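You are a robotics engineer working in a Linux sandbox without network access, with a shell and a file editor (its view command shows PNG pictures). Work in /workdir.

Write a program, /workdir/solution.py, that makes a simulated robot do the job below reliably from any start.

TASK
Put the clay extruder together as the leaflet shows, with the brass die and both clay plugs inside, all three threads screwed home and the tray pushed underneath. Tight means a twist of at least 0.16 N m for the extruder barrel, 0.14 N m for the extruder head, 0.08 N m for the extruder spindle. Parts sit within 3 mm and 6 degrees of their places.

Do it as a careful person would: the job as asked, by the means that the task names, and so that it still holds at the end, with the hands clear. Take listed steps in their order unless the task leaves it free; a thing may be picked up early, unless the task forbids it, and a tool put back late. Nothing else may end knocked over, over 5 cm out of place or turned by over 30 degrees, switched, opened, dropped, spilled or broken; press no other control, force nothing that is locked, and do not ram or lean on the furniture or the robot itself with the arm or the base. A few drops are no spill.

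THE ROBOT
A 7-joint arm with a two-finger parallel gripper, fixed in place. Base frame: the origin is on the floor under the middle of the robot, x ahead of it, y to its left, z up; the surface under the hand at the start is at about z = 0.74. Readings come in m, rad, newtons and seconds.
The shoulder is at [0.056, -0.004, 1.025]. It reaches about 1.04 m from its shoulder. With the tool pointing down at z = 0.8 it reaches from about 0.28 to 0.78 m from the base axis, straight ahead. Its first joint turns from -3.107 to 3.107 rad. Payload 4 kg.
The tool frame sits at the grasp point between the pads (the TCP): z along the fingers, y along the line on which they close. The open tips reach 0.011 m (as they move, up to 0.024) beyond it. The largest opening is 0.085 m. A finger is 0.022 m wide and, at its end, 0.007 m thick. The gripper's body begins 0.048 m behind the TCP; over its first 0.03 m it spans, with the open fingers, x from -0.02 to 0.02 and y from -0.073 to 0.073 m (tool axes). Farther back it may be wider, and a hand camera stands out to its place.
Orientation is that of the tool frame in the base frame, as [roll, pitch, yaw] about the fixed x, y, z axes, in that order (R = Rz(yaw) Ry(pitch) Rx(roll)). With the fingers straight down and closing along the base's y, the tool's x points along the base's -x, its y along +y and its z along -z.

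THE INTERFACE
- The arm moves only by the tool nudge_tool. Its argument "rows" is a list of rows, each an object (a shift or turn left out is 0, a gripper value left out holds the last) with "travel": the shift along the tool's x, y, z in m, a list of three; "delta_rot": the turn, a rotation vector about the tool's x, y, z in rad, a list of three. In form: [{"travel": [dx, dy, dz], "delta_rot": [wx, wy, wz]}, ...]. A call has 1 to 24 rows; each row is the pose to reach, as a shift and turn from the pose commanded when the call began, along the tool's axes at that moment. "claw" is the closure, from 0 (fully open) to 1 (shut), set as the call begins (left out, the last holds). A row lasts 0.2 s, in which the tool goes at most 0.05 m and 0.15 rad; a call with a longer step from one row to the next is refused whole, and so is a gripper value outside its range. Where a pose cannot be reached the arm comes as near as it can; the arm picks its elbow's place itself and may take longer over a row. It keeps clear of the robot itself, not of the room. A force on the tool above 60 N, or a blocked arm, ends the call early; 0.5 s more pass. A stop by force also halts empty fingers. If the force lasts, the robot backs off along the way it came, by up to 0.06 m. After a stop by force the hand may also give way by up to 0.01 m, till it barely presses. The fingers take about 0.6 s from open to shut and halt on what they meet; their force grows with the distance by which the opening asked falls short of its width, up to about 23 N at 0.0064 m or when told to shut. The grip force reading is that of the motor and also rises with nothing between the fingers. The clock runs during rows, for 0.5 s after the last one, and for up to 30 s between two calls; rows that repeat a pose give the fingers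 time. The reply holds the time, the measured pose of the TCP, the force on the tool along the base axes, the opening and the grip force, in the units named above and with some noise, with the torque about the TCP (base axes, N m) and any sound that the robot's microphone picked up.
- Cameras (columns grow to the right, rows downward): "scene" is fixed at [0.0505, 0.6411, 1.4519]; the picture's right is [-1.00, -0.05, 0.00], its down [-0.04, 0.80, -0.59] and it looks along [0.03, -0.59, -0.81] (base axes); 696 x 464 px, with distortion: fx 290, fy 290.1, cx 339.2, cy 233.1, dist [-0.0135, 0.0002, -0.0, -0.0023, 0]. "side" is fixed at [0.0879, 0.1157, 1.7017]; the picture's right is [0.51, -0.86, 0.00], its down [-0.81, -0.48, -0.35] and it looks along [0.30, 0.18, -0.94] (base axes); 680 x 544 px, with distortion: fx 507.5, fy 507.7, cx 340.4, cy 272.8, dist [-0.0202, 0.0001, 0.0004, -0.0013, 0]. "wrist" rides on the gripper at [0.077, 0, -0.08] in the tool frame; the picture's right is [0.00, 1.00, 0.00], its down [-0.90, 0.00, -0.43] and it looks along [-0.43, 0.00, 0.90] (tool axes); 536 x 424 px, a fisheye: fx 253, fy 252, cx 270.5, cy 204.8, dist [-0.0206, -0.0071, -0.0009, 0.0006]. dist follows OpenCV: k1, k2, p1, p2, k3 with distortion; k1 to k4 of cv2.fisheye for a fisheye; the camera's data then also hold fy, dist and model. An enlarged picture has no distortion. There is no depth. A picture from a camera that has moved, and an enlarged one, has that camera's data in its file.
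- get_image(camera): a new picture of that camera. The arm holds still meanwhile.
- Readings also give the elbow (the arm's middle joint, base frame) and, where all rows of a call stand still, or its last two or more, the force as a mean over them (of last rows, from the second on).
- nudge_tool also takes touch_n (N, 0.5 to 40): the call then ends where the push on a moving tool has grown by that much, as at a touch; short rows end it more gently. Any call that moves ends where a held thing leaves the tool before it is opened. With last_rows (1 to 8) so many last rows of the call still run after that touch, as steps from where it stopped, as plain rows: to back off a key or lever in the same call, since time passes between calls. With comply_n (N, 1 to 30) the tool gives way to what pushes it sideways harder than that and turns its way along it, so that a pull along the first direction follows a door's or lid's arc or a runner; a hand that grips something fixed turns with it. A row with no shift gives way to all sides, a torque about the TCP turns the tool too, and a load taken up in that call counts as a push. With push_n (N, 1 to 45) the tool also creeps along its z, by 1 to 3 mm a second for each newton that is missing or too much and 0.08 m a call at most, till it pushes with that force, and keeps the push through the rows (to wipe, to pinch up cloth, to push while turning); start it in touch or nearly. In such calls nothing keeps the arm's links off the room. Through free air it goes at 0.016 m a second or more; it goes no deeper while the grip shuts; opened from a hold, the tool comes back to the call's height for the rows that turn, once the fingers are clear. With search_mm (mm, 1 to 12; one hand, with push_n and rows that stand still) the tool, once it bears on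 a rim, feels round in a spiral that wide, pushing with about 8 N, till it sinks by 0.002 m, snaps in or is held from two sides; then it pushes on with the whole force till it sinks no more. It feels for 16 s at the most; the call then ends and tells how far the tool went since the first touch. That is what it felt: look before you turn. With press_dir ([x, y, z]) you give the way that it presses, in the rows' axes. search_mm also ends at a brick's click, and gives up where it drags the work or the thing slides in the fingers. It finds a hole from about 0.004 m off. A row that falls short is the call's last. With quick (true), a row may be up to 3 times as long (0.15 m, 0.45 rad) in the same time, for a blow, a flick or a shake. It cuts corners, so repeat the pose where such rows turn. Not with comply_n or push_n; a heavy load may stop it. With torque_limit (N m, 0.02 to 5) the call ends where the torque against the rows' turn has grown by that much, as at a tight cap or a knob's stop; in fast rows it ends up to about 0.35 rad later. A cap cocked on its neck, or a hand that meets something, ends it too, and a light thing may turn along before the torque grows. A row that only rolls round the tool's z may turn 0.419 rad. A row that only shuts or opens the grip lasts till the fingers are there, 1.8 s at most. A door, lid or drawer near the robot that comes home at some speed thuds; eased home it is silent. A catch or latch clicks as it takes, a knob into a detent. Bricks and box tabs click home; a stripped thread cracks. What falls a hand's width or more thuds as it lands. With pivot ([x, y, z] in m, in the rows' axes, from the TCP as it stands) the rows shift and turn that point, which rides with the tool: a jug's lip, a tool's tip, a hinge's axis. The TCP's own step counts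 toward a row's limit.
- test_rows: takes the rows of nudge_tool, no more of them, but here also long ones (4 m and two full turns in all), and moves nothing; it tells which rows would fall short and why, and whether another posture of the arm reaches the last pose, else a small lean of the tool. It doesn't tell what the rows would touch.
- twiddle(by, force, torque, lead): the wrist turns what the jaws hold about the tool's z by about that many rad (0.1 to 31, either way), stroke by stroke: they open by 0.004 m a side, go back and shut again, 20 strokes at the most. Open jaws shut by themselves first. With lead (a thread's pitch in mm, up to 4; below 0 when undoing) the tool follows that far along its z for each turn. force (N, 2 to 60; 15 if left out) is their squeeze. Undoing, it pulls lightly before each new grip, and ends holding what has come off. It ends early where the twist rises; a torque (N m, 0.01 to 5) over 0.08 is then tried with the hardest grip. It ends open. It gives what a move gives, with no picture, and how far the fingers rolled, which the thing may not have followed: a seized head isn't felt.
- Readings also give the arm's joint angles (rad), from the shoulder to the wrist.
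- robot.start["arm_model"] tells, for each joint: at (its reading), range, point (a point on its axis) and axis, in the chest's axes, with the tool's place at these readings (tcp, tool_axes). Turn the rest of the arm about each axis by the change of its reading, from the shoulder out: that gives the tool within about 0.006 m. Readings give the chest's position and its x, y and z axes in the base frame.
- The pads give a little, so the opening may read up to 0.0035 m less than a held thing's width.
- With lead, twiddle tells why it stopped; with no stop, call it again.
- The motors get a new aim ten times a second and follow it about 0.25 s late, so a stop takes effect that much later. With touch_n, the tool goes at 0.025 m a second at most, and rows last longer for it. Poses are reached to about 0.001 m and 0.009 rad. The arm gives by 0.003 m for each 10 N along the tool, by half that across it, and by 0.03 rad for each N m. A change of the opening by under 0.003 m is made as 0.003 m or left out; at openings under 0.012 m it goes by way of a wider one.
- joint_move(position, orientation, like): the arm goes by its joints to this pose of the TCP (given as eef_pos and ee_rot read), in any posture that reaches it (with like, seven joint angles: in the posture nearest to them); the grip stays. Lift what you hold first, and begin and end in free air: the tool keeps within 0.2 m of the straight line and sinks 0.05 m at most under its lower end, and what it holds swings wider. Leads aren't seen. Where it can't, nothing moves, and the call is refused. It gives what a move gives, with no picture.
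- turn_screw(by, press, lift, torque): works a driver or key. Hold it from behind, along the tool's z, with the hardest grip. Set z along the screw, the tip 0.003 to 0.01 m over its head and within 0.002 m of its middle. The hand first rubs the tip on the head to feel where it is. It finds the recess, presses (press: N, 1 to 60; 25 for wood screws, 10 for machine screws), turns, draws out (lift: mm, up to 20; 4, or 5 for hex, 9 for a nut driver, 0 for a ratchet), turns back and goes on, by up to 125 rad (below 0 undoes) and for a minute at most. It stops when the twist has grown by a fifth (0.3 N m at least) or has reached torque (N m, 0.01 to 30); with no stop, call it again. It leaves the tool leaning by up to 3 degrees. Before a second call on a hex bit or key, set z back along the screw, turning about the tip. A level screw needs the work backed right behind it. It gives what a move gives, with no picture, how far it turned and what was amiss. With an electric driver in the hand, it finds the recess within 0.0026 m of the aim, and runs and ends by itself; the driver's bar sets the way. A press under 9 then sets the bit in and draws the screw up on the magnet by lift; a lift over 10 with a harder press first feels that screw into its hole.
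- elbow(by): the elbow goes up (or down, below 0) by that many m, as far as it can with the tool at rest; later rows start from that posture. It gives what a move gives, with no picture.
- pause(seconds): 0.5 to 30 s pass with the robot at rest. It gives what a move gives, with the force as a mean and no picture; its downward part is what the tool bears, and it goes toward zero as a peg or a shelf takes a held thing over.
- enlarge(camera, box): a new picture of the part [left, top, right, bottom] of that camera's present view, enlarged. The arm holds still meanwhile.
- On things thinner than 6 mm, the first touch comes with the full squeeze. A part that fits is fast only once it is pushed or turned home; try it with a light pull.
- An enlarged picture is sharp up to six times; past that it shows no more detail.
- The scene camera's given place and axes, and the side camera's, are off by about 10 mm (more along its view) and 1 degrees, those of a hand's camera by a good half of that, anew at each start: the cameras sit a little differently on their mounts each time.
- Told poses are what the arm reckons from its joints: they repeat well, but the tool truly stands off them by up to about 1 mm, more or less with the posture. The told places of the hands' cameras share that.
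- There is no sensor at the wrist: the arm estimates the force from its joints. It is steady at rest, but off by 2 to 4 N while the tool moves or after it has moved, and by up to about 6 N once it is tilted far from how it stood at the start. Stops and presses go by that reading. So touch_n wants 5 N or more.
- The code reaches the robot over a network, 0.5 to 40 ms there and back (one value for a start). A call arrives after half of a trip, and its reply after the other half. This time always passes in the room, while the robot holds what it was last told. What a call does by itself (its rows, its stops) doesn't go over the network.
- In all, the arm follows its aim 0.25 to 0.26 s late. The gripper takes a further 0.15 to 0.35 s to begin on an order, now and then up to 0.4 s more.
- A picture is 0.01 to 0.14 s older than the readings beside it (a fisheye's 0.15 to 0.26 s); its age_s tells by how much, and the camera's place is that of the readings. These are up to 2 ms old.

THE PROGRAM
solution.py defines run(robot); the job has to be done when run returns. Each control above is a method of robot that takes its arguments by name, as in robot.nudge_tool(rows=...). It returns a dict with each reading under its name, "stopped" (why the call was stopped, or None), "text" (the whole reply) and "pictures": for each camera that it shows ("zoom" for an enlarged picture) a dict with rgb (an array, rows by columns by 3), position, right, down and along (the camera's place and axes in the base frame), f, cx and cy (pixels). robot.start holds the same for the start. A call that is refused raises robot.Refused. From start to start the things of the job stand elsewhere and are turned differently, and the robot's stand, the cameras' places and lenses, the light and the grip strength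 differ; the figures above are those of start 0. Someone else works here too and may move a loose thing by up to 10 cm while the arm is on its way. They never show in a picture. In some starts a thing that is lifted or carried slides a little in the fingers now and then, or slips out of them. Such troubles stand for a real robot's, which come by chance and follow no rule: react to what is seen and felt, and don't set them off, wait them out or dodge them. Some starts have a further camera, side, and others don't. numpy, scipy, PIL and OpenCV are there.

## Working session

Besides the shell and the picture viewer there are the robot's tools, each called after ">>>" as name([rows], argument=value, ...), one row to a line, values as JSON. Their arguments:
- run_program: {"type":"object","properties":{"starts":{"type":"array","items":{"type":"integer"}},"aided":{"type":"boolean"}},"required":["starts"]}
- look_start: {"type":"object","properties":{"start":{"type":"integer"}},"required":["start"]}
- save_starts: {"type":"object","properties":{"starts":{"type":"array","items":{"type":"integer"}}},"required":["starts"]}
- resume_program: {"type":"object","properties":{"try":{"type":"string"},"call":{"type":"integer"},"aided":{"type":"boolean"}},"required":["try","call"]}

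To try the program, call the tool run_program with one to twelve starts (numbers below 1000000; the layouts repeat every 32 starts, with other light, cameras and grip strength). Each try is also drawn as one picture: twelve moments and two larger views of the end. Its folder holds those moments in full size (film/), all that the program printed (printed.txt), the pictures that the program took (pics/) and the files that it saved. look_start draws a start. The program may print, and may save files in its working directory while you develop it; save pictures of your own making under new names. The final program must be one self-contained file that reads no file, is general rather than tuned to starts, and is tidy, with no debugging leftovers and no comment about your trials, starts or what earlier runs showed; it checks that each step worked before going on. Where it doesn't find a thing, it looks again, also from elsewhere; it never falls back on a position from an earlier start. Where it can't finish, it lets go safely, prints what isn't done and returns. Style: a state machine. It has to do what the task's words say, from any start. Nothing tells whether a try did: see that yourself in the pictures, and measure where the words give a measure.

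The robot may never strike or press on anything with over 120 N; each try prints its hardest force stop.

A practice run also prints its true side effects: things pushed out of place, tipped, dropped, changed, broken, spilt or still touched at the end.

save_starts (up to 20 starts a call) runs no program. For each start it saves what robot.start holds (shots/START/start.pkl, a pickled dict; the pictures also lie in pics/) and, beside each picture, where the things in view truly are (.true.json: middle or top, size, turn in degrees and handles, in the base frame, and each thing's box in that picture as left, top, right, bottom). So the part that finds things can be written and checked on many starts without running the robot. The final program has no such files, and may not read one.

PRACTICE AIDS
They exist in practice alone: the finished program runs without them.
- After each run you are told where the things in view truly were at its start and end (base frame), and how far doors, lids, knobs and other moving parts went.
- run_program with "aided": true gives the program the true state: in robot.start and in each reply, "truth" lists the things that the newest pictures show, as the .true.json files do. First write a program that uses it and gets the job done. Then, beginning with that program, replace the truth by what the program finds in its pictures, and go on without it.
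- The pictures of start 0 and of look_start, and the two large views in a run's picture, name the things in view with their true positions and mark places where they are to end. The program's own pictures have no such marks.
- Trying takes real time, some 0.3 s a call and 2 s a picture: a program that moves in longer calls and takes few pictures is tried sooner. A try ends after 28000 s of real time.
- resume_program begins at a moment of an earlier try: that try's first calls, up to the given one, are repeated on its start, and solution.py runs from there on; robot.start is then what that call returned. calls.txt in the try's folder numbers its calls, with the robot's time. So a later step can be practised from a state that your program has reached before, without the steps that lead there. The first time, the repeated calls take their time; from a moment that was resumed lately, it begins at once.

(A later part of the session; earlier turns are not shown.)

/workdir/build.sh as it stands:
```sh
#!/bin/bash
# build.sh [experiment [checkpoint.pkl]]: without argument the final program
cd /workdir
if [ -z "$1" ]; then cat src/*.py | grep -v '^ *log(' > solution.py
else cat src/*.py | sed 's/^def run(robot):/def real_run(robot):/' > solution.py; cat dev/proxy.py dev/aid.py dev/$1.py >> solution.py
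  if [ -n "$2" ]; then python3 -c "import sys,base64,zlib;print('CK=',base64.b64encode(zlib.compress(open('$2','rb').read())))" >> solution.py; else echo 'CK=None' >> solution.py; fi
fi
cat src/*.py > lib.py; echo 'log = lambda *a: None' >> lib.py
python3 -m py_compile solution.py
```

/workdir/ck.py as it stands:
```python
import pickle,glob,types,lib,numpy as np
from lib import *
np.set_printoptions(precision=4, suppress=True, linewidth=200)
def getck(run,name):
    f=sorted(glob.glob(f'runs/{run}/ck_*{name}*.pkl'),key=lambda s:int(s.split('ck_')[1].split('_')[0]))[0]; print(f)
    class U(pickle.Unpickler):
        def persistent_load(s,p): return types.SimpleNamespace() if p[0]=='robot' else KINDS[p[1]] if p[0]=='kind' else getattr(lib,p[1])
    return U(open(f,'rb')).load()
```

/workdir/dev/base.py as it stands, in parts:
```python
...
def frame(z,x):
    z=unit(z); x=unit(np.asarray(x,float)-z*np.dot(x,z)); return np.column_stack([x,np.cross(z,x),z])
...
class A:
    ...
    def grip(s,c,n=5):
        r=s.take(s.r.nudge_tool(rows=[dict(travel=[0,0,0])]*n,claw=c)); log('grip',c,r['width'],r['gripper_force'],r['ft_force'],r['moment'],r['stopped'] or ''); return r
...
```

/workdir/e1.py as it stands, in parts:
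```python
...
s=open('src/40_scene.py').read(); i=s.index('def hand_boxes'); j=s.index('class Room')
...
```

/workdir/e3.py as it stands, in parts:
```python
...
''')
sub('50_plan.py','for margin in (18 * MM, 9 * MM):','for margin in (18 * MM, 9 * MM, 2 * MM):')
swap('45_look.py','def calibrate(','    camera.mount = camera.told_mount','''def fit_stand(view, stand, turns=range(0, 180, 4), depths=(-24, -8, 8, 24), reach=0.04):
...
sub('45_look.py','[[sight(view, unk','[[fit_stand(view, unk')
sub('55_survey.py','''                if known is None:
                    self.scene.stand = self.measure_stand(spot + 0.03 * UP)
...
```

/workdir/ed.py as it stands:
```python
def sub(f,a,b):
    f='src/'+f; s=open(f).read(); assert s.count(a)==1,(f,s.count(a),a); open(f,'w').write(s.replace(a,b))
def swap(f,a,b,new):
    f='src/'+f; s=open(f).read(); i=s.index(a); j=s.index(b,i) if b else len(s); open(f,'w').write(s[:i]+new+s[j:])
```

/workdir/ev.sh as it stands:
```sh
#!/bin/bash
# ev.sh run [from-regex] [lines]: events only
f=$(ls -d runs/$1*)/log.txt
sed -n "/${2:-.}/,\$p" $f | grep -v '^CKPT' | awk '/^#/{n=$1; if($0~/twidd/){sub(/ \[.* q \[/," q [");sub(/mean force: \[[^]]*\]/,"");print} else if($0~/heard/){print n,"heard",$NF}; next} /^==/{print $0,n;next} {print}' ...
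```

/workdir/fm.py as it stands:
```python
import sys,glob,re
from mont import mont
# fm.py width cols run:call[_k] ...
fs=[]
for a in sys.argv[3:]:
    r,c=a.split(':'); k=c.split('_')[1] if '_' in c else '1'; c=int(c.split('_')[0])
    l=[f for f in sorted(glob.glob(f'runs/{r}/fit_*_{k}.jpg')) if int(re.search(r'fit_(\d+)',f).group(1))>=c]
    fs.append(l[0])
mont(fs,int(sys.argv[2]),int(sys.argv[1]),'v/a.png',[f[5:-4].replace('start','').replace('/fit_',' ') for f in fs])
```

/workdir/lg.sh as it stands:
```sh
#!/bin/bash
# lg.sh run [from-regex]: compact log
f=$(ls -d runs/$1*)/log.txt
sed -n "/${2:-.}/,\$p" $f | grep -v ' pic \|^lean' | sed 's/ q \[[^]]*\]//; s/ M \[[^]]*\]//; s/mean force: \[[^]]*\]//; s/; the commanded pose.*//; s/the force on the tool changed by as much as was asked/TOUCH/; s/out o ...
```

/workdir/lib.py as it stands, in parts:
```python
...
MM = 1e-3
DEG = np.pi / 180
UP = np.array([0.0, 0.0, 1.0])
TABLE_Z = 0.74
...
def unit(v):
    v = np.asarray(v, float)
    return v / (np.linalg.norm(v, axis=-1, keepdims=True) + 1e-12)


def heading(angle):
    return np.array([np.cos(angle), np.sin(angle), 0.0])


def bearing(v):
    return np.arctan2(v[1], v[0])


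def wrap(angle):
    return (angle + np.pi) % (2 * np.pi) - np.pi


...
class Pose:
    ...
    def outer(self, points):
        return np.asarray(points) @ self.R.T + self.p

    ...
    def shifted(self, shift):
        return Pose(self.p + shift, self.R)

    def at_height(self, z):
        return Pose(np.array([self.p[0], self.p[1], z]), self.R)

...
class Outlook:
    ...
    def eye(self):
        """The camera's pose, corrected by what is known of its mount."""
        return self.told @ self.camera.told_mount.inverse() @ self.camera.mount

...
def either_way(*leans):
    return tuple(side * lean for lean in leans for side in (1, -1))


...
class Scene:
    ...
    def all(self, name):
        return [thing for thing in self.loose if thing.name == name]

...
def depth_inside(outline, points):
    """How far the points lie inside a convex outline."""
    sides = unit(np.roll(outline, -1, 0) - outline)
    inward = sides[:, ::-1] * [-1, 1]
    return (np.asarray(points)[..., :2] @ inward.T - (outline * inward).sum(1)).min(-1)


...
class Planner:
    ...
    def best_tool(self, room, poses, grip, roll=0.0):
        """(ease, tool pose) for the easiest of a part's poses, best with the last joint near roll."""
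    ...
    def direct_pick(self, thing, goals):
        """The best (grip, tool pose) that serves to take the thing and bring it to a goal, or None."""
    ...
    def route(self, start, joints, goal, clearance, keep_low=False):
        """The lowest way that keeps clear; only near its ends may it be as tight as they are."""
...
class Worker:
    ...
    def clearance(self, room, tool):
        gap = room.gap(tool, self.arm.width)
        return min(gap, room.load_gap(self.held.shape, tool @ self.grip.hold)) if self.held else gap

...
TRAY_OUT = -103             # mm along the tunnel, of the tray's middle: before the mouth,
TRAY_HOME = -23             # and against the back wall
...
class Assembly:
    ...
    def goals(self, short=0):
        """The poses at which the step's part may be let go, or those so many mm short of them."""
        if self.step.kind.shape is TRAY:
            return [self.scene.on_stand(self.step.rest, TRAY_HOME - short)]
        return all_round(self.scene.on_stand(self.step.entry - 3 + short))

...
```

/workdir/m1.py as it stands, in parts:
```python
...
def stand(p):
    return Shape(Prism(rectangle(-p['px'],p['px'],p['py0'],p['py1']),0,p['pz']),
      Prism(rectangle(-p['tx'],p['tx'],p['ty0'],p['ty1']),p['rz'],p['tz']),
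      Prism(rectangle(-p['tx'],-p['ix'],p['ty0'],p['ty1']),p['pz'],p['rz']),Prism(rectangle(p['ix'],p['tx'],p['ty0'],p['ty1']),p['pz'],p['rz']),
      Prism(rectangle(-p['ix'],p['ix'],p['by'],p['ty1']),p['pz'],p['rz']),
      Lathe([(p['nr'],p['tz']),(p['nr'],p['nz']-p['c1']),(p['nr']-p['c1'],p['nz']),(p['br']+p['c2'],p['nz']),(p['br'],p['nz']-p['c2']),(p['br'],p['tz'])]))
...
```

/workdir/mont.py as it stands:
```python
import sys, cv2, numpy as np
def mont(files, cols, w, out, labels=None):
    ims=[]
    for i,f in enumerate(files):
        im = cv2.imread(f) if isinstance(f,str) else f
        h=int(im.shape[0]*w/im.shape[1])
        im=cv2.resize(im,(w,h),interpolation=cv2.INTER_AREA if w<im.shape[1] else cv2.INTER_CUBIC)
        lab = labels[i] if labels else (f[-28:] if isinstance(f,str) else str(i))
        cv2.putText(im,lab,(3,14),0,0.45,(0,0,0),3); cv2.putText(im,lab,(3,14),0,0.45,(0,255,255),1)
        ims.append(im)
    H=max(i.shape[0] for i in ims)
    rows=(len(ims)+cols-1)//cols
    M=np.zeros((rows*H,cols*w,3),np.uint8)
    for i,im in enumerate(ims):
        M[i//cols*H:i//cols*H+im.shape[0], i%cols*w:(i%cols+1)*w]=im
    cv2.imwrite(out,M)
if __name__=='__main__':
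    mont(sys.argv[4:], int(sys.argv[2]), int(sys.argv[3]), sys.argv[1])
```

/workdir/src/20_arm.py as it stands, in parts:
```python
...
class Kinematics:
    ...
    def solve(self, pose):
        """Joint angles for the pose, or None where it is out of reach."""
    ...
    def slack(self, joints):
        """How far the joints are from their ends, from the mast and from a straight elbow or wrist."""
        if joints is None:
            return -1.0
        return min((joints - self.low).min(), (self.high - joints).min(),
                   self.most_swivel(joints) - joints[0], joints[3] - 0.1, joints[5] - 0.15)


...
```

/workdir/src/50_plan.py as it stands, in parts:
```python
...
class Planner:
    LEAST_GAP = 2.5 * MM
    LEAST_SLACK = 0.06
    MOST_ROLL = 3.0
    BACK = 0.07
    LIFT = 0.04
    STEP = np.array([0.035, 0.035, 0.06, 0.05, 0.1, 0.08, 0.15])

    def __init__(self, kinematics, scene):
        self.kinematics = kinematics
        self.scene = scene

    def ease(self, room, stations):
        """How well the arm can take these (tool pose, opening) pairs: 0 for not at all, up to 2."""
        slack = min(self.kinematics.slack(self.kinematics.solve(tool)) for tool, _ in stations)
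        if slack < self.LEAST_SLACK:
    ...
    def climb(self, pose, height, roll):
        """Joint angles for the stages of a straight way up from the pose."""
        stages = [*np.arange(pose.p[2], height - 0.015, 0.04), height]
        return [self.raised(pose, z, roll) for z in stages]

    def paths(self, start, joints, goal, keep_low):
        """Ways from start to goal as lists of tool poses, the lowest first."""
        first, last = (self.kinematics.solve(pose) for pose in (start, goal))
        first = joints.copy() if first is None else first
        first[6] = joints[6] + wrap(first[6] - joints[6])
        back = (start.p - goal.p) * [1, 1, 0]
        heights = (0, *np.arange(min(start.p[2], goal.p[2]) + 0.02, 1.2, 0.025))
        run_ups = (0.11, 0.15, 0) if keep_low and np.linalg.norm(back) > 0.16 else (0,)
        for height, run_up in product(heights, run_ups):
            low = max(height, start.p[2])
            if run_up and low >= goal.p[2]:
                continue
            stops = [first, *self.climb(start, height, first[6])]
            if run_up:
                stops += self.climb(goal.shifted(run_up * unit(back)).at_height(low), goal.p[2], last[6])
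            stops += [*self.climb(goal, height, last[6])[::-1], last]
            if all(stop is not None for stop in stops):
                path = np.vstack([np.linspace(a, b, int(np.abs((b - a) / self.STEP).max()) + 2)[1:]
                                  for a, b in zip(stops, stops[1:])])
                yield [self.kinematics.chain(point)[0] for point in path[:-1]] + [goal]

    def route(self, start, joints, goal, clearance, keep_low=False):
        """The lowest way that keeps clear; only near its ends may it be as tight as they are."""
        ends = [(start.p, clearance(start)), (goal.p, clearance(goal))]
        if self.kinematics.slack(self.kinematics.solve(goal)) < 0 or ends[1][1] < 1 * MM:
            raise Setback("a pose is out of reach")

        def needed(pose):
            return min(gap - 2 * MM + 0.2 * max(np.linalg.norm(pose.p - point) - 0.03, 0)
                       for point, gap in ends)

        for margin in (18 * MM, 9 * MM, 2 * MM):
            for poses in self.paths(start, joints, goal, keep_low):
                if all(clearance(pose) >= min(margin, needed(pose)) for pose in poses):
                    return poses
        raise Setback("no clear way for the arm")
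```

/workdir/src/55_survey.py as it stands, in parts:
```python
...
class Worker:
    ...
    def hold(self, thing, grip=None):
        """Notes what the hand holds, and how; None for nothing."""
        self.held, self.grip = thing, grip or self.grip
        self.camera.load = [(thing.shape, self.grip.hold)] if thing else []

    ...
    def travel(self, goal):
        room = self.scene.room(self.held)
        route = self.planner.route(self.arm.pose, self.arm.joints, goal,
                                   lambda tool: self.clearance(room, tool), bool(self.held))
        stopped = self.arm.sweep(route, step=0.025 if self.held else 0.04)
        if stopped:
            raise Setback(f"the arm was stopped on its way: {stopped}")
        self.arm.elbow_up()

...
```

```bash
cd /workdir; ./ev.sh 020_start321 'FETCH tray' 80 | grep -v '^identify [brg]\|^survey\|^refind\|^share'
```

```text
== FETCH tray 
take tray lean 40 0.72 [-1.268 1.670 0.809 ] tilt 0.5 0.5
hold tray 0.8 106 0.8 106 [ 0.1 0.1 0.3 -0.1 -0.5 -0.1] [ 0.1 0.1 0.3 -0.1 -0.8 -0.1]
== SLIDE_TRAY tray #404
#405 heard one
SETBACK the arm was stopped on its way: stopped in row 10: the held thing left the tool; the commanded pose is now the measured one
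== RECOVER tray #405
== CHECK_TRAY tray #408
tray 0.59 [ 0.981 0.653 -0.125] 0.02 miss [ -3.071 -31.855] yaw 0.151
== CHECK_TRAY tray #411
tray 0.53 [-0.760 -0.886 -0.067 ] 0.06 miss [4.211 2.023] yaw -0.152
== SURVEY tray #413
identify yellow [0.804 0.101] [('tray', (0.72), 140), ('die', (0.17), -25)] T 1 [0.797 0.103 0.759]
== FETCH tray #432
take tray lean 40 0.67 [-0.454 -1.139 0.780] tilt 0.8 1.9
SETBACK lifting the tray was stopped: stopped in row 5: the held thing left the tool; the commanded pose is now the measured one
== RECOVER tray #440
== SURVEY tray #444
identify yellow [0.804 0.099] [('tray', (0.64), 104), ('die', (0.09), -42)] T 1 [0.795 0.100 0.760]
== FETCH tray #463
take tray lean 40 0.72 [2.003 1.270 0.818] tilt 1.0 1.3
hold tray 0.83 114 0.83 115 [-0.6 0.2 -0.4 -0.4 -0.9 -0.3] [-0.6 0.2 -0.4 -0.3 -1.2 -0.3]
== SLIDE_TRAY tray #472
#473 heard one
SETBACK the arm was stopped on its way: stopped in row 8: the held thing left the tool; the commanded pose is now the measured one
== RECOVER tray #473
== CHECK_TRAY tray #477
tray 0.62 [ 0.763 1.281 -0.214] 0.04 miss [-3.637 2.064] yaw -0.261
== CHECK_TRAY tray #480
tray 0.59 [ 0.610 0.962 -0.177] 0.03 miss [ -2.573 -31.690] yaw 0.417
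== SURVEY tray #482
identify yellow [0.804 0.106] [('tray', (0.69), 131), ('die', (0.15), -24)] T 0 [0.798 0.102 0.759]
== FETCH tray #499
take tray lean 40 0.69 [-0.364 0.041 1.291] tilt 0.3 0.9
hold tray 0.81 106 0.78 101 [ 0.1 0.1 -0.8 -0.2 0.4 -0.2] [ 0.1 0.1 -0.7 -0.1 0.9 -0.1]
== SLIDE_TRAY tray #508
sight stand 0.72 74 [0.9 0.3 0.6]
hold tray 0.87 123 0.88 127 [0.8 0.3 0. 0.3 0.3 0.3] [0.6 0.3 0.4 0.7 0.3 0.6]
== SEAT_TRAY tray #514
seated [ -0.510 -22.970 12.072] None
== CHECK_TRAY tray #523
tray 0.47 [ 0.250 -1.002 -0.157] 0.78 miss [0.202 1.174] yaw 0.233
== FINISH #526
```

```bash
cd /workdir && ./lg.sh 020_start321 '^#(399|40[0-5]|43[7-9]|440|469|47[0-3]|50[5-9]|51[0-9]) ' 250; echo; grep -h -A6 '^take tray' runs/020*/log.txt | grep "'claw': 1" | sed 's/.* w\([0-9.]*\) g\([0-9]*\).*/\1\/\2/' | tr '\n' ' '
```

```text
3.2/21 3.3/30 3.2/20 2.7/28 2.7/33 2.7/32 2.6/39 2.8/38 2.9/26 2.9/31 3.1/20 3.2/26 2.7/36 3.3/35 2.7/36 2.7/35 
```

```bash
cd /workdir && python3 fm.py 450 4 020_start321:404_2 020_start321:472_2 020_start321:508_2 020_start320:262_2 2>&1 | tail -3; ls runs/020_start321/fit_04[07]* runs/020_start321/fit_050*
```

```text
runs/020_start321/fit_0404_1.jpg
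runs/020_start321/fit_0404_2.jpg
runs/020_start321/fit_0408_1.jpg
runs/020_start321/fit_0472_1.jpg
runs/020_start321/fit_0472_2.jpg
runs/020_start321/fit_0477_1.jpg
runs/020_start321/fit_0503_1.jpg
runs/020_start321/fit_0508_1.jpg
runs/020_start321/fit_0508_2.jpg
```

```bash
cd /workdir && grep -E '^#(399|40[0-5]|43[7-9]|440|469|47[0-3]|50[5-9]|51[0-9]) ' runs/020_start321/log.txt | sed 's/ M \[[^]]*\]//; s/ q \[[^]]*\]//; s/mean force.*\]//; s/  */ /g' | cut -c1-190; echo; grep -h 'held thing left' runs/01[5-9]*/log.txt runs/02*/log.txt | wc -l;  grep -c 'SETBACK.*\(held thing left\|slipped\)' runs/01[6-9]*/log.txt runs/02*/log.txt | grep -v ':0'
```

```text
#399 pic 112 FETCH tray {'camera': 'wrist', 'box': [88, 100, 303, 315]}
#400 881.2/1199 nudge 2 [730.7 95.2 812.9] F [-0.9, -1.3, -0.4] w12.9 g0 
#401 883.5/1201 nudge 9 {'touch_n': 7.0} [747.2 74.6 782.3] F [-1.4, -1.1, -0.5] w12.9 g0 
#402 884.8/1202 nudge 2 {'claw': 1.0} [747.2 74.7 782.3] F [-1.4, -1.3, -0.7] w2.7 g36 
#403 886.3/1204 nudge 5 [746.9 75.4 822.6] F [-1.0, -2.3, 0.1] w2.7 g35 
#404 pic 113 FETCH tray {'camera': 'wrist', 'box': [21, 124, 303, 406]}
#405 889.0/1208 nudge 24 [ 722.6 101.5 1004.3] F [-2.1, -4.7, -1.1] w0.0 g33 heard: thud | stopped in row 10: the held thing left the tool; the commanded pose is now the measured one
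#437 936.4/1255 nudge 2 [732.5 93.7 812.4] F [-0.5, -2.3, 0.6] w12.3 g0 
#438 938.7/1256 nudge 9 {'touch_n': 7.0} [749.1 75.9 781.7] F [-1.5, -1.7, 2.6] w12.3 g0 
#439 940.0/1258 nudge 2 {'claw': 1.0} [749.1 76.1 781.7] F [-0.8, -1.6, 3.1] w3.3 g35 
#440 941.5/1260 nudge 5 [748.8 75.8 822.2] F [-1.8, -2.1, -0.9] w0.0 g30 stopped in row 5: the held thing left the tool; the commanded pose is now the measured one
#469 982.2/1298 nudge 9 {'touch_n': 7.0} [747. 76.9 782. ] F [-1.9, -1.7, 0.3] w12.9 g0 
#470 983.5/1300 nudge 2 {'claw': 1.0} [746.8 77.6 782. ] F [-1.9, -1.6, 0.5] w2.7 g36 
#471 985.0/1302 nudge 5 [746.3 77.9 821.7] F [-0.2, -2.6, -0.3] w2.7 g36 
#472 pic 135 FETCH tray {'camera': 'wrist', 'box': [21, 121, 303, 404]}
#473 987.4/1305 nudge 24 [741.3 83.2 996.4] F [-1.1, -2.2, -0.1] w0.0 g32 heard: thud | stopped in row 8: the held thing left the tool; the commanded pose is now the measured one
#505 1034.1/1352 nudge 9 {'touch_n': 7.0} [749.8 73.7 781.6] F [-2.8, -1.5, 1.1] w12.9 g0 
#506 1035.4/1353 nudge 2 {'claw': 1.0} [749.8 73.6 781.6] F [-2.8, -1.6, 0.8] w2.7 g35 
#507 1036.9/1355 nudge 5 [749.5 73.4 821.8] F [-0.9, -0.8, 0.8] w2.7 g36 
#508 pic 148 FETCH tray {'camera': 'wrist', 'box': [22, 122, 303, 404]}
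#509 1042.7/1363 nudge 24 [457.2 208.8 930.1] F [0.8, -2.3, 0.6] w2.7 g36 
#510 1044.4/1365 nudge 6 [457.8 208.3 808.9] F [-2.4, -2.6, -0.3] w2.7 g36 
#511 pic 149 SLIDE_TRAY tray {'camera': 'wrist', 'box': [0, 128, 237, 365]}
#512 pic 150 SLIDE_TRAY tray {'camera': 'wrist', 'box': [21, 123, 304, 406]}
#513 1046.4/1370 nudge 6 {'touch_n': 7.0} [459.1 208.8 787.4] F [-1.1, -3.7, 0.7] w2.7 g36 
#514 1050.9/1376 nudge 20 {'touch_n': 7.0} [506.5 262.9 786.6] F [-1.4, -2.9, -0.5] w2.7 g36 
#515 1051.8/1377 nudge 2 [508.4 266.1 783.1] F [-0.3, -3.4, -1.0] w2.7 g36 
#516 1052.7/1379 nudge 2 [509.4 266.3 783.2] F [-0.3, -2.8, -1.1] w2.7 g35 
#517 1053.6/1380 nudge 2 [509.4 266.3 783.2] F [-0.3, -2.7, -0.9] w2.7 g36 
#518 1054.5/1381 nudge 2 [509.8 265.2 782.9] F [-0.8, -2.9, -0.6] w2.7 g36 
#519 1056.6/1385 nudge 8 {'touch_n': 7.0} [511.7 269.3 783.2] F [-2.7, -5.8, -0.3] w2.7 g35 

27
runs/016_start132/log.txt:4
runs/016_start134/log.txt:1
runs/016_start157/log.txt:1
runs/017_start150/log.txt:1
runs/017_start151/log.txt:1
runs/020_start321/log.txt:4
```

View /workdir/v/a.png

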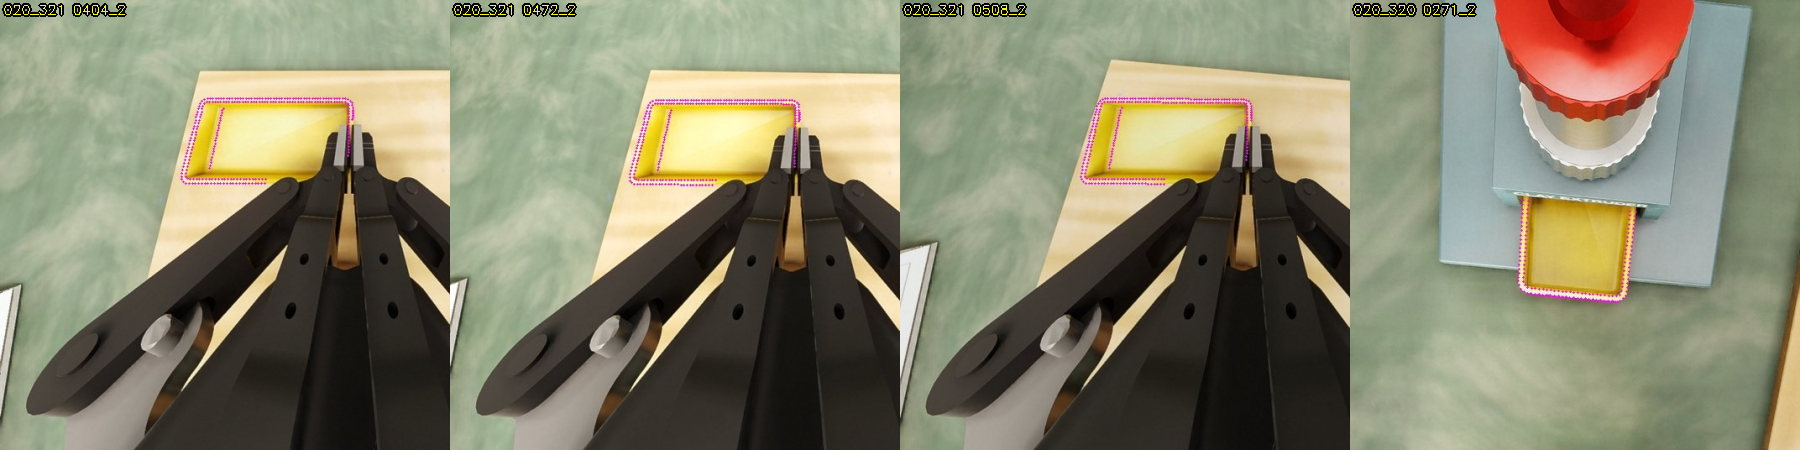

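```bash
cd /workdir && cat > t16.py <<'EOF'
import glob,io,contextlib,re
from ck import *
from multiprocessing import Pool
def one(r):
    run=r[5:]; o=[]
    for f in sorted(glob.glob(f'runs/{run}/ck_*INSERT*.pkl')+glob.glob(f'runs/{run}/ck_*FETCH_tray*.pkl'),key=lambda s:int(s.split('ck_')[1].split('_')[0])):
        with contextlib.redirect_stdout(io.StringIO()): A=getck(run,f.split('ck_')[1][:-4].join(['','']) if 0 else f.split('ck_')[1][:-4])
        H=A.hand; P=A.planner; sc=A.scene; step=A.step
        if 'tray' in f:
            if not sc.all('tray'): continue
            th=sc.all('tray')[0]; pk=P.direct_pick(th,A.goals())
            if not pk: o.append('tray:none'); continue
            H.held,H.grip=th,pk[0]; start=pk[1].shifted(0.04*UP); joints=P.kinematics.solve(start); A.arm.width=0.0027
            lift=(TRAY_OUT - TRAY_HOME + 3) * MM * sc.stand.y + 0.028 * UP
        else: start,joints,lift=A.arm.pose,A.arm.joints,0.03*UP
        room=sc.room(H.held)
        e,tool=P.best_tool(room,A.goals(3),H.grip,A.STROKE_START if step.torque else 0)
        if not e: continue
        tool=tool.shifted(lift)
        try: R=P.route(start,joints,tool,lambda t:H.clearance(room,t),True)
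        except Setback: o.append('noway'); continue
        z=max((t@H.grip.hold).outer(H.held.shape.points)[:,2].min() for t in R)-TABLE_Z
        zg=(tool@H.grip.hold).outer(H.held.shape.points)[:,2].min()-TABLE_Z
        o.append('%s %.0f/%.0f'%(step.name[:3],z*1000,zg*1000))
    return run+' '+' | '.join(o)
if __name__=='__main__':
    with Pool(4) as p: print('\n'.join(p.map(one,sorted(glob.glob('runs/018_*')+glob.glob('runs/020_*')))))
EOF
python3 t16.py
```

```text
018_start292 die 94/94 | bar 111/104 | plu 176/172 | plu 172/172 | pis 173/172 | hea 172/172 | spi 188/188 | tra 283/38
018_start300 die 94/94 | bar 148/104 | plu 172/172 | plu 172/172 | pis 172/172 | hea 172/172 | spi 188/188 | tra 158/38
018_start301 die 95/94 | bar 161/104 | plu 172/172 | plu 173/172 | pis 174/172 | hea 172/172 | spi 188/188 | tra 233/38
018_start302 die 94/94 | bar 104/104 | plu 172/172 | plu 172/172 | pis 174/172 | hea 172/172 | spi 188/188 | tra 208/38
018_start303 die 114/94 | bar 221/104 | plu 172/172 | plu 177/172 | pis 172/172 | hea 172/172 | spi 188/188 | tra 235/38
018_start304 
018_start305 die 94/94 | bar 135/104 | plu 172/172 | plu 173/172
018_start306 die 94/94 | die 270/94 | bar 148/104 | plu 172/172 | plu 172/172 | pis 175/172 | hea 172/172 | spi 188/188 | tra 183/38
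018_start307 die 94/94 | bar 172/104 | plu 172/172 | plu 172/172 | pis 176/172 | hea 173/172 | spi 188/188 | tra 183/38
018_start308 die 94/94 | bar 161/104 | plu 172/172 | plu 172/172 | pis 172/172 | hea 172/172 | spi 188/188 | tra 183/38
018_start309 die 94/94 | bar 124/104 | plu 172/172 | plu 172/172 | pis 172/172 | hea 172/172 | spi 188/188 | tra 233/38 | tra 233/38
018_start310 die 94/94 | bar 104/104 | plu 172/172 | plu 172/172 | pis 172/172 | hea 174/172 | spi 188/188 | tra 185/38
020_start304 die 95/94 | bar 113/104 | plu 172/172 | plu 173/172 | pis 172/172 | hea 172/172 | spi 189/188 | tra 183/38
020_start311 die 95/94 | bar 104/104 | plu 172/172 | plu 172/172 | pis 172/172 | hea 172/172 | spi 188/188 | tra 234/38
020_start312 die 94/94 | bar 104/104 | plu 172/172 | plu 172/172 | pis 174/172 | hea 172/172 | spi 188/188 | tra 183/38
020_start313 die 94/94 | bar 104/104 | plu 172/172 | plu 172/172 | pis 172/172 | hea 172/172 | spi 188/188 | tra 233/38
020_start314 die 94/94 | bar 135/104 | plu 172/172 | plu 172/172 | pis 173/172 | hea 172/172 | spi 188/188 | tra 183/38
020_start315 die 95/94 | bar 104/104 | plu 172/172 | plu 172/172 | pis 176/172 | hea 172/172 | spi 188/188 | tra 258/38
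020_start316 die 94/94 | bar 111/104 | plu 172/172 | plu 172/172 | pis 172/172 | hea 172/172 | spi 188/188 | tra 183/38
020_start317 die 95/94 | bar 110/104 | plu 172/172 | plu 172/172 | pis 172/172 | hea 172/172 | spi 188/188 | tra 208/38
020_start318 die 94/94 | bar 147/104 | plu 172/172 | plu 177/172 | pis 173/172 | hea 172/172 | spi 188/188 | tra 233/38
020_start319 die 94/94 | bar 121/104 | plu 172/172 | plu 172/172 | pis 174/172 | hea 172/172 | spi 188/188 | tra 233/38
020_start320 die 94/94 | bar 104/104 | plu 172/172 | plu 173/172 | pis 172/172 | hea 172/172 | spi 188/188 | tra 158/38
020_start321 die 94/94 | die 94/94 | bar 104/104 | plu 172/172 | plu 172/172 | pis 172/172 | hea 172/172 | spi 188/188 | tra 234/38 | tra 233/38 | tra 235/38 | tra 233/38
```

```bash
cd /workdir && python3 - <<'EOF'
from ed import *
swap('50_plan.py','    def paths(self','            if all(stop is not None','''    def detours(self, start, goal, load):
        """Poses over the table by way of which a load may stay low; None stands for the direct way."""
        back = (start.p - goal.p) * [1, 1, 0]
        if load is None or np.linalg.norm(back) < 0.16:
            return [None]
        vias = [goal.shifted(distance * heading(bearing(back) + angle * DEG))
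                for angle in (0, *either_way(25, 50)) for distance in (0.11, 0.15)]
        aside = [via for via in vias[2:] if depth_inside(self.scene.table, via.outer(load)) > 0.035]
        return vias[:2] + [None] + aside

    def paths(self, start, joints, goal, load):
        """Ways from start to goal as lists of tool poses, the lowest first."""
        first, last = (self.kinematics.solve(pose) for pose in (start, goal))
        first = joints.copy() if first is None else first
        first[6] = joints[6] + wrap(first[6] - joints[6])
        heights = (0, *np.arange(min(start.p[2], goal.p[2]) + 0.02, 1.2, 0.025))
        for height, via in product(heights, self.detours(start, goal, load)):
            stops = [first, *self.climb(start, height, first[6])]
            if via:
                stops += self.climb(via.at_height(max(height, start.p[2])), goal.p[2], last[6])
            stops += [*self.climb(goal, height, last[6])[::-1], last]
''')
sub('50_plan.py','''    def route(self, start, joints, goal, clearance, keep_low=False):
        """The lowest way that keeps clear; only near its ends may it be as tight as they are."""
''','''    def route(self, start, joints, goal, clearance, load=None):
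        """The lowest way that keeps clear; only near its ends may it be as tight as they are.

        Load is the middle of what the hand holds, in the tool's frame.
        """
''')
sub('50_plan.py','self.paths(start, joints, goal, keep_low)','self.paths(start, joints, goal, load)')
sub('55_survey.py','''        route = self.planner.route(self.arm.pose, self.arm.joints, goal,
                                   lambda tool: self.clearance(room, tool), bool(self.held))
''','''        load = self.grip.hold.outer(self.held.shape.middle) if self.held else None
        route = self.planner.route(self.arm.pose, self.arm.joints, goal,
                                   lambda tool: self.clearance(room, tool), load)
''')
EOF
./build.sh full; sed -i 's/H.clearance(room,t),True)/H.clearance(room,t),H.grip.hold.outer(H.held.shape.middle))/' t16.py
sed -i "s|o.append('%s %.0f/%.0f'%(step.name\[:3\],z\*1000,zg\*1000))|o.append('%s %.0f/%.0f e%.0f'%(step.name[:3],z*1000,zg*1000,1000*min(depth_inside(sc.table,(t@H.grip.hold).outer(H.held.shape.middle)) for t in R)))|" t16.py; time python3 t16.py
```

```text
018_start292 die 94/94 e168 | bar 111/104 e94 | plu 176/172 e28 | plu 172/172 e176 | pis 173/172 e7 | hea 176/172 e60 | spi 188/188 e187 | tra 183/38 e84
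018_start300 die 94/94 e24 | bar 123/104 e75 | plu 172/172 e175 | plu 172/172 e230 | pis 172/172 e159 | hea 172/172 e51 | spi 188/188 e188 | tra 158/38 e110
018_start301 die 95/94 e72 | bar 161/104 e232 | plu 172/172 e171 | plu 173/172 e239 | pis 174/172 e31 | hea 174/172 e78 | spi 189/188 e144 | tra 83/38 e116
018_start302 die 94/94 e188 | bar 104/104 e16 | plu 172/172 e173 | plu 172/172 e227 | pis 174/172 e22 | hea 172/172 e227 | spi 188/188 e192 | tra 158/38 e80
018_start303 die 114/94 e219 | bar 146/104 e219 | plu 172/172 e187 | plu 177/172 e14 | pis 172/172 e157 | hea 174/172 e81 | spi 188/188 e186 | tra 61/38 e41
018_start304 
018_start305 die 94/94 e216 | bar 135/104 e76 | plu 172/172 e171 | plu 173/172 e19
018_start306 die 94/94 e160 | die 270/94 e243 | bar 104/104 e242 | plu 172/172 e170 | plu 172/172 e243 | pis 175/172 e94 | hea 172/172 e87 | spi 188/188 e177 | tra 158/38 e70
018_start307 die 94/94 e246 | bar 147/104 e-20 | plu 172/172 e98 | plu 172/172 e171 | pis 176/172 e36 | hea 175/172 e104 | spi 188/188 e186 | tra 158/38 e98
018_start308 die 94/94 e228 | bar 161/104 e186 | plu 172/172 e170 | plu 172/172 e137 | pis 172/172 e228 | hea 174/172 e68 | spi 188/188 e187 | tra 158/38 e94
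018_start309 die 96/94 e26 | bar 104/104 e103 | plu 172/172 e97 | plu 172/172 e179 | pis 172/172 e31 | hea 174/172 e83 | spi 188/188 e191 | tra 83/38 e81 | tra 84/38 e40
018_start310 die 94/94 e123 | bar 104/104 e251 | plu 172/172 e172 | plu 172/172 e251 | pis 172/172 e251 | hea 174/172 e65 | spi 188/188 e176 | tra 62/38 e127
020_start304 die 95/94 e49 | bar 113/104 e-23 | plu 172/172 e184 | plu 172/172 e24 | pis 172/172 e191 | hea 172/172 e239 | spi 189/188 e170 | tra 158/38 e84
020_start311 die 95/94 e69 | bar 104/104 e89 | plu 172/172 e164 | plu 172/172 e241 | pis 172/172 e242 | hea 172/172 e161 | spi 188/188 e171 | tra 61/38 e53
020_start312 die 94/94 e64 | bar 104/104 e-34 | plu 172/172 e168 | plu 172/172 e238 | pis 174/172 e51 | hea 172/172 e159 | spi 188/188 e198 | tra 158/38 e102
020_start313 die 94/94 e20 | bar 104/104 e32 | plu 173/172 e167 | plu 172/172 e231 | pis 172/172 e231 | hea 172/172 e231 | spi 188/188 e170 | tra 83/38 e111
020_start314 die 94/94 e213 | bar 135/104 e118 | plu 172/172 e184 | plu 172/172 e68 | pis 173/172 e213 | hea 174/172 e33 | spi 188/188 e174 | tra 159/38 e113
020_start315 die 95/94 e31 | bar 104/104 e75 | plu 172/172 e176 | plu 172/172 e144 | pis 176/172 e15 | hea 175/172 e97 | spi 188/188 e186 | tra 83/38 e82
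020_start316 die 95/94 e27 | bar 111/104 e-42 | plu 172/172 e185 | plu 172/172 e120 | pis 172/172 e248 | hea 172/172 e199 | spi 188/188 e174 | tra 158/38 e77
020_start317 die 95/94 e42 | bar 110/104 e208 | plu 172/172 e118 | plu 172/172 e210 | pis 172/172 e156 | hea 173/172 e31 | spi 190/188 e190 | tra 158/38 e81
020_start318 die 94/94 e41 | bar 122/104 e-37 | plu 172/172 e169 | plu 177/172 e11 | pis 173/172 e109 | hea 172/172 e225 | spi 188/188 e181 | tra 158/38 e88
020_start319 die 94/94 e219 | bar 121/104 e116 | plu 172/172 e184 | plu 172/172 e218 | pis 174/172 e44 | hea 175/172 e22 | spi 188/188 e173 | tra 83/38 e107
020_start320 die 94/94 e109 | bar 104/104 e-54 | plu 172/172 e171 | plu 173/172 e7 | pis 172/172 e199 | hea 176/172 e69 | spi 188/188 e170 | tra 158/38 e85
020_start321 die 94/94 e190 | die 94/94 e186 | bar 104/104 e67 | plu 172/172 e167 | plu 172/172 e212 | pis 172/172 e61 | hea 173/172 e86 | spi 188/188 e190 | tra 60/38 e36 | tra 83/38 e103 | tra 60/38 e36 | tra 83/38 e101
real	0m27.406s
user	0m53.006s
sys	0m0.181s
```

```bash
cd /workdir && python3 - <<'EOF'
from ed import *
sub('50_plan.py','''    def route(self, start''','''    def inboard(self, poses, load):
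        """The way, shifted so that the load soon comes well over the table; None if that is out of reach."""
        points = np.array([pose.outer(load) for pose in poses])
        depth, *beside = (depth_inside(self.scene.table, points + step) for step in np.eye(4, 3, -1) * MM)
        inward = unit(np.column_stack(beside) - depth[:, None])
        covered = np.r_[0, np.cumsum(np.linalg.norm(np.diff(points, axis=0), axis=1))]
        wanted = np.minimum(depth[0] + 0.7 * covered, depth[-1] + 0.7 * (covered[-1] - covered))
        shifts = np.maximum(np.minimum(wanted, self.VERGE) - depth, 0)
        poses = [pose.shifted(shift * way) for pose, shift, way in zip(poses, shifts, inward)]
        slacks = (self.kinematics.slack(self.kinematics.solve(poses[k])) for k in np.flatnonzero(shifts))
        return poses if all(slack > 0 for slack in slacks) else None

    def route(self, start''')
sub('50_plan.py','''        for margin in (18 * MM, 9 * MM, 2 * MM):
            for poses in self.paths(start, joints, goal, load):
                if all(clearance(pose) >= min(margin, needed(pose)) for pose in poses):
                    return poses
''','''        careful = [] if load is None else [(18 * MM, True), (9 * MM, True)]
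        for margin, over_table in careful + [(18 * MM, False), (9 * MM, False), (2 * MM, False)]:
            for poses in self.paths(start, joints, goal, load):
                poses = self.inboard(poses, load) if over_table else poses
                if poses and all(clearance(pose) >= min(margin, needed(pose)) for pose in poses):
                    return poses
''')
sub('50_plan.py','''    LIFT = 0.04
''','''    LIFT = 0.04
    VERGE = 0.055       # the strip along the table's edge that a load is kept off
''')
EOF
./build.sh full; time python3 t16.py
```

```text
018_start292 die 94/94 e168 | bar 111/104 e94 | plu 176/172 e28 | plu 172/172 e176 | pis 173/172 e7 | hea 176/172 e60 | spi 188/188 e187 | tra 183/38 e84
018_start300 die 94/94 e24 | bar 123/104 e75 | plu 172/172 e175 | plu 172/172 e230 | pis 172/172 e159 | hea 172/172 e51 | spi 188/188 e188 | tra 158/38 e110
018_start301 die 95/94 e72 | bar 161/104 e232 | plu 172/172 e171 | plu 173/172 e239 | pis 174/172 e31 | hea 174/172 e78 | spi 189/188 e144 | tra 83/38 e116
018_start302 die 94/94 e188 | bar 104/104 e16 | plu 172/172 e173 | plu 172/172 e227 | pis 174/172 e22 | hea 172/172 e227 | spi 188/188 e192 | tra 158/38 e80
018_start303 die 114/94 e219 | bar 146/104 e219 | plu 172/172 e187 | plu 177/172 e14 | pis 172/172 e157 | hea 174/172 e81 | spi 188/188 e186 | tra 61/38 e55
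018_start304 
018_start305 die 94/94 e216 | bar 135/104 e76 | plu 172/172 e171 | plu 173/172 e19
018_start306 die 94/94 e160 | die 270/94 e243 | bar 104/104 e242 | plu 172/172 e170 | plu 172/172 e243 | pis 175/172 e94 | hea 172/172 e87 | spi 188/188 e177 | tra 158/38 e70
018_start307 die 94/94 e246 | bar 172/104 e38 | plu 172/172 e98 | plu 172/172 e171 | pis 176/172 e36 | hea 175/172 e104 | spi 188/188 e186 | tra 158/38 e98
018_start308 die 94/94 e228 | bar 161/104 e186 | plu 172/172 e170 | plu 172/172 e137 | pis 172/172 e228 | hea 174/172 e68 | spi 188/188 e187 | tra 158/38 e94
018_start309 die 96/94 e26 | bar 104/104 e103 | plu 172/172 e97 | plu 172/172 e179 | pis 172/172 e31 | hea 174/172 e83 | spi 188/188 e191 | tra 83/38 e81 | tra 84/38 e55
018_start310 die 94/94 e123 | bar 104/104 e251 | plu 172/172 e172 | plu 172/172 e251 | pis 172/172 e251 | hea 174/172 e65 | spi 188/188 e176 | tra 62/38 e127
020_start304 die 95/94 e49 | bar 113/104 e45 | plu 172/172 e184 | plu 172/172 e24 | pis 172/172 e191 | hea 172/172 e239 | spi 189/188 e170 | tra 158/38 e84
020_start311 die 95/94 e69 | bar 104/104 e89 | plu 172/172 e164 | plu 172/172 e241 | pis 172/172 e242 | hea 172/172 e161 | spi 188/188 e171 | tra 61/38 e55
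020_start312 die 94/94 e64 | bar 104/104 e36 | plu 172/172 e168 | plu 172/172 e238 | pis 174/172 e51 | hea 172/172 e159 | spi 188/188 e198 | tra 158/38 e102
020_start313 die 94/94 e20 | bar 104/104 e32 | plu 173/172 e167 | plu 172/172 e231 | pis 172/172 e231 | hea 172/172 e231 | spi 188/188 e170 | tra 83/38 e111
020_start314 die 94/94 e213 | bar 135/104 e118 | plu 172/172 e184 | plu 172/172 e68 | pis 173/172 e213 | hea 174/172 e33 | spi 188/188 e174 | tra 159/38 e113
020_start315 die 95/94 e31 | bar 104/104 e75 | plu 172/172 e176 | plu 172/172 e144 | pis 176/172 e15 | hea 175/172 e97 | spi 188/188 e186 | tra 83/38 e82
020_start316 die 95/94 e27 | bar 111/104 e55 | plu 172/172 e185 | plu 172/172 e120 | pis 172/172 e248 | hea 172/172 e199 | spi 188/188 e174 | tra 158/38 e77
020_start317 die 95/94 e42 | bar 110/104 e208 | plu 172/172 e118 | plu 172/172 e210 | pis 172/172 e156 | hea 173/172 e31 | spi 190/188 e190 | tra 158/38 e81
020_start318 die 94/94 e41 | bar 122/104 e54 | plu 172/172 e169 | plu 177/172 e11 | pis 173/172 e109 | hea 172/172 e225 | spi 188/188 e181 | tra 158/38 e88
020_start319 die 94/94 e219 | bar 121/104 e116 | plu 172/172 e184 | plu 172/172 e218 | pis 174/172 e46 | hea 175/172 e22 | spi 188/188 e173 | tra 83/38 e107
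020_start320 die 94/94 e109 | bar 104/104 e16 | plu 172/172 e171 | plu 173/172 e7 | pis 172/172 e199 | hea 176/172 e69 | spi 188/188 e170 | tra 158/38 e85
020_start321 die 94/94 e190 | die 94/94 e186 | bar 104/104 e67 | plu 172/172 e167 | plu 172/172 e212 | pis 172/172 e61 | hea 173/172 e86 | spi 188/188 e190 | tra 60/38 e55 | tra 83/38 e103 | tra 60/38 e55 | tra 83/38 e101
real	0m27.580s
user	0m52.749s
sys	0m0.150s
```

```bash
cd /workdir; cat build.sh; wc -l src/*.py dev/*.py
```

```text
#!/bin/bash
# build.sh [experiment [checkpoint.pkl]]: without argument the final program
cd /workdir
if [ -z "$1" ]; then cat src/*.py | grep -v '^ *log(' > solution.py
else cat src/*.py | sed 's/^def run(robot):/def real_run(robot):/' > solution.py; cat dev/proxy.py dev/aid.py dev/$1.py >> solution.py
  if [ -n "$2" ]; then python3 -c "import sys,base64,zlib;print('CK=',base64.b64encode(zlib.compress(open('$2','rb').read())))" >> solution.py; else echo 'CK=None' >> solution.py; fi
fi
cat src/*.py > lib.py; echo 'log = lambda *a: None' >> lib.py
python3 -m py_compile solution.py
   118 src/10_head.py
   127 src/20_arm.py
   170 src/25_shapes.py
   121 src/30_cam.py
    86 src/35_fit.py
   184 src/40_scene.py
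    75 src/45_look.py
   167 src/47_chart.py
   233 src/50_plan.py
   196 src/55_survey.py
   161 src/60_work.py
   392 src/70_job.py
    29 dev/aid.py
    66 dev/base.py
    21 dev/e1.py
    21 dev/e2.py
    26 dev/e3.py
    22 dev/e4.py
    63 dev/e5.py
    46 dev/e6.py
    56 dev/e7.py
    19 dev/e8.py
    21 dev/full.py
    47 dev/proxy.py
  2467 total
```

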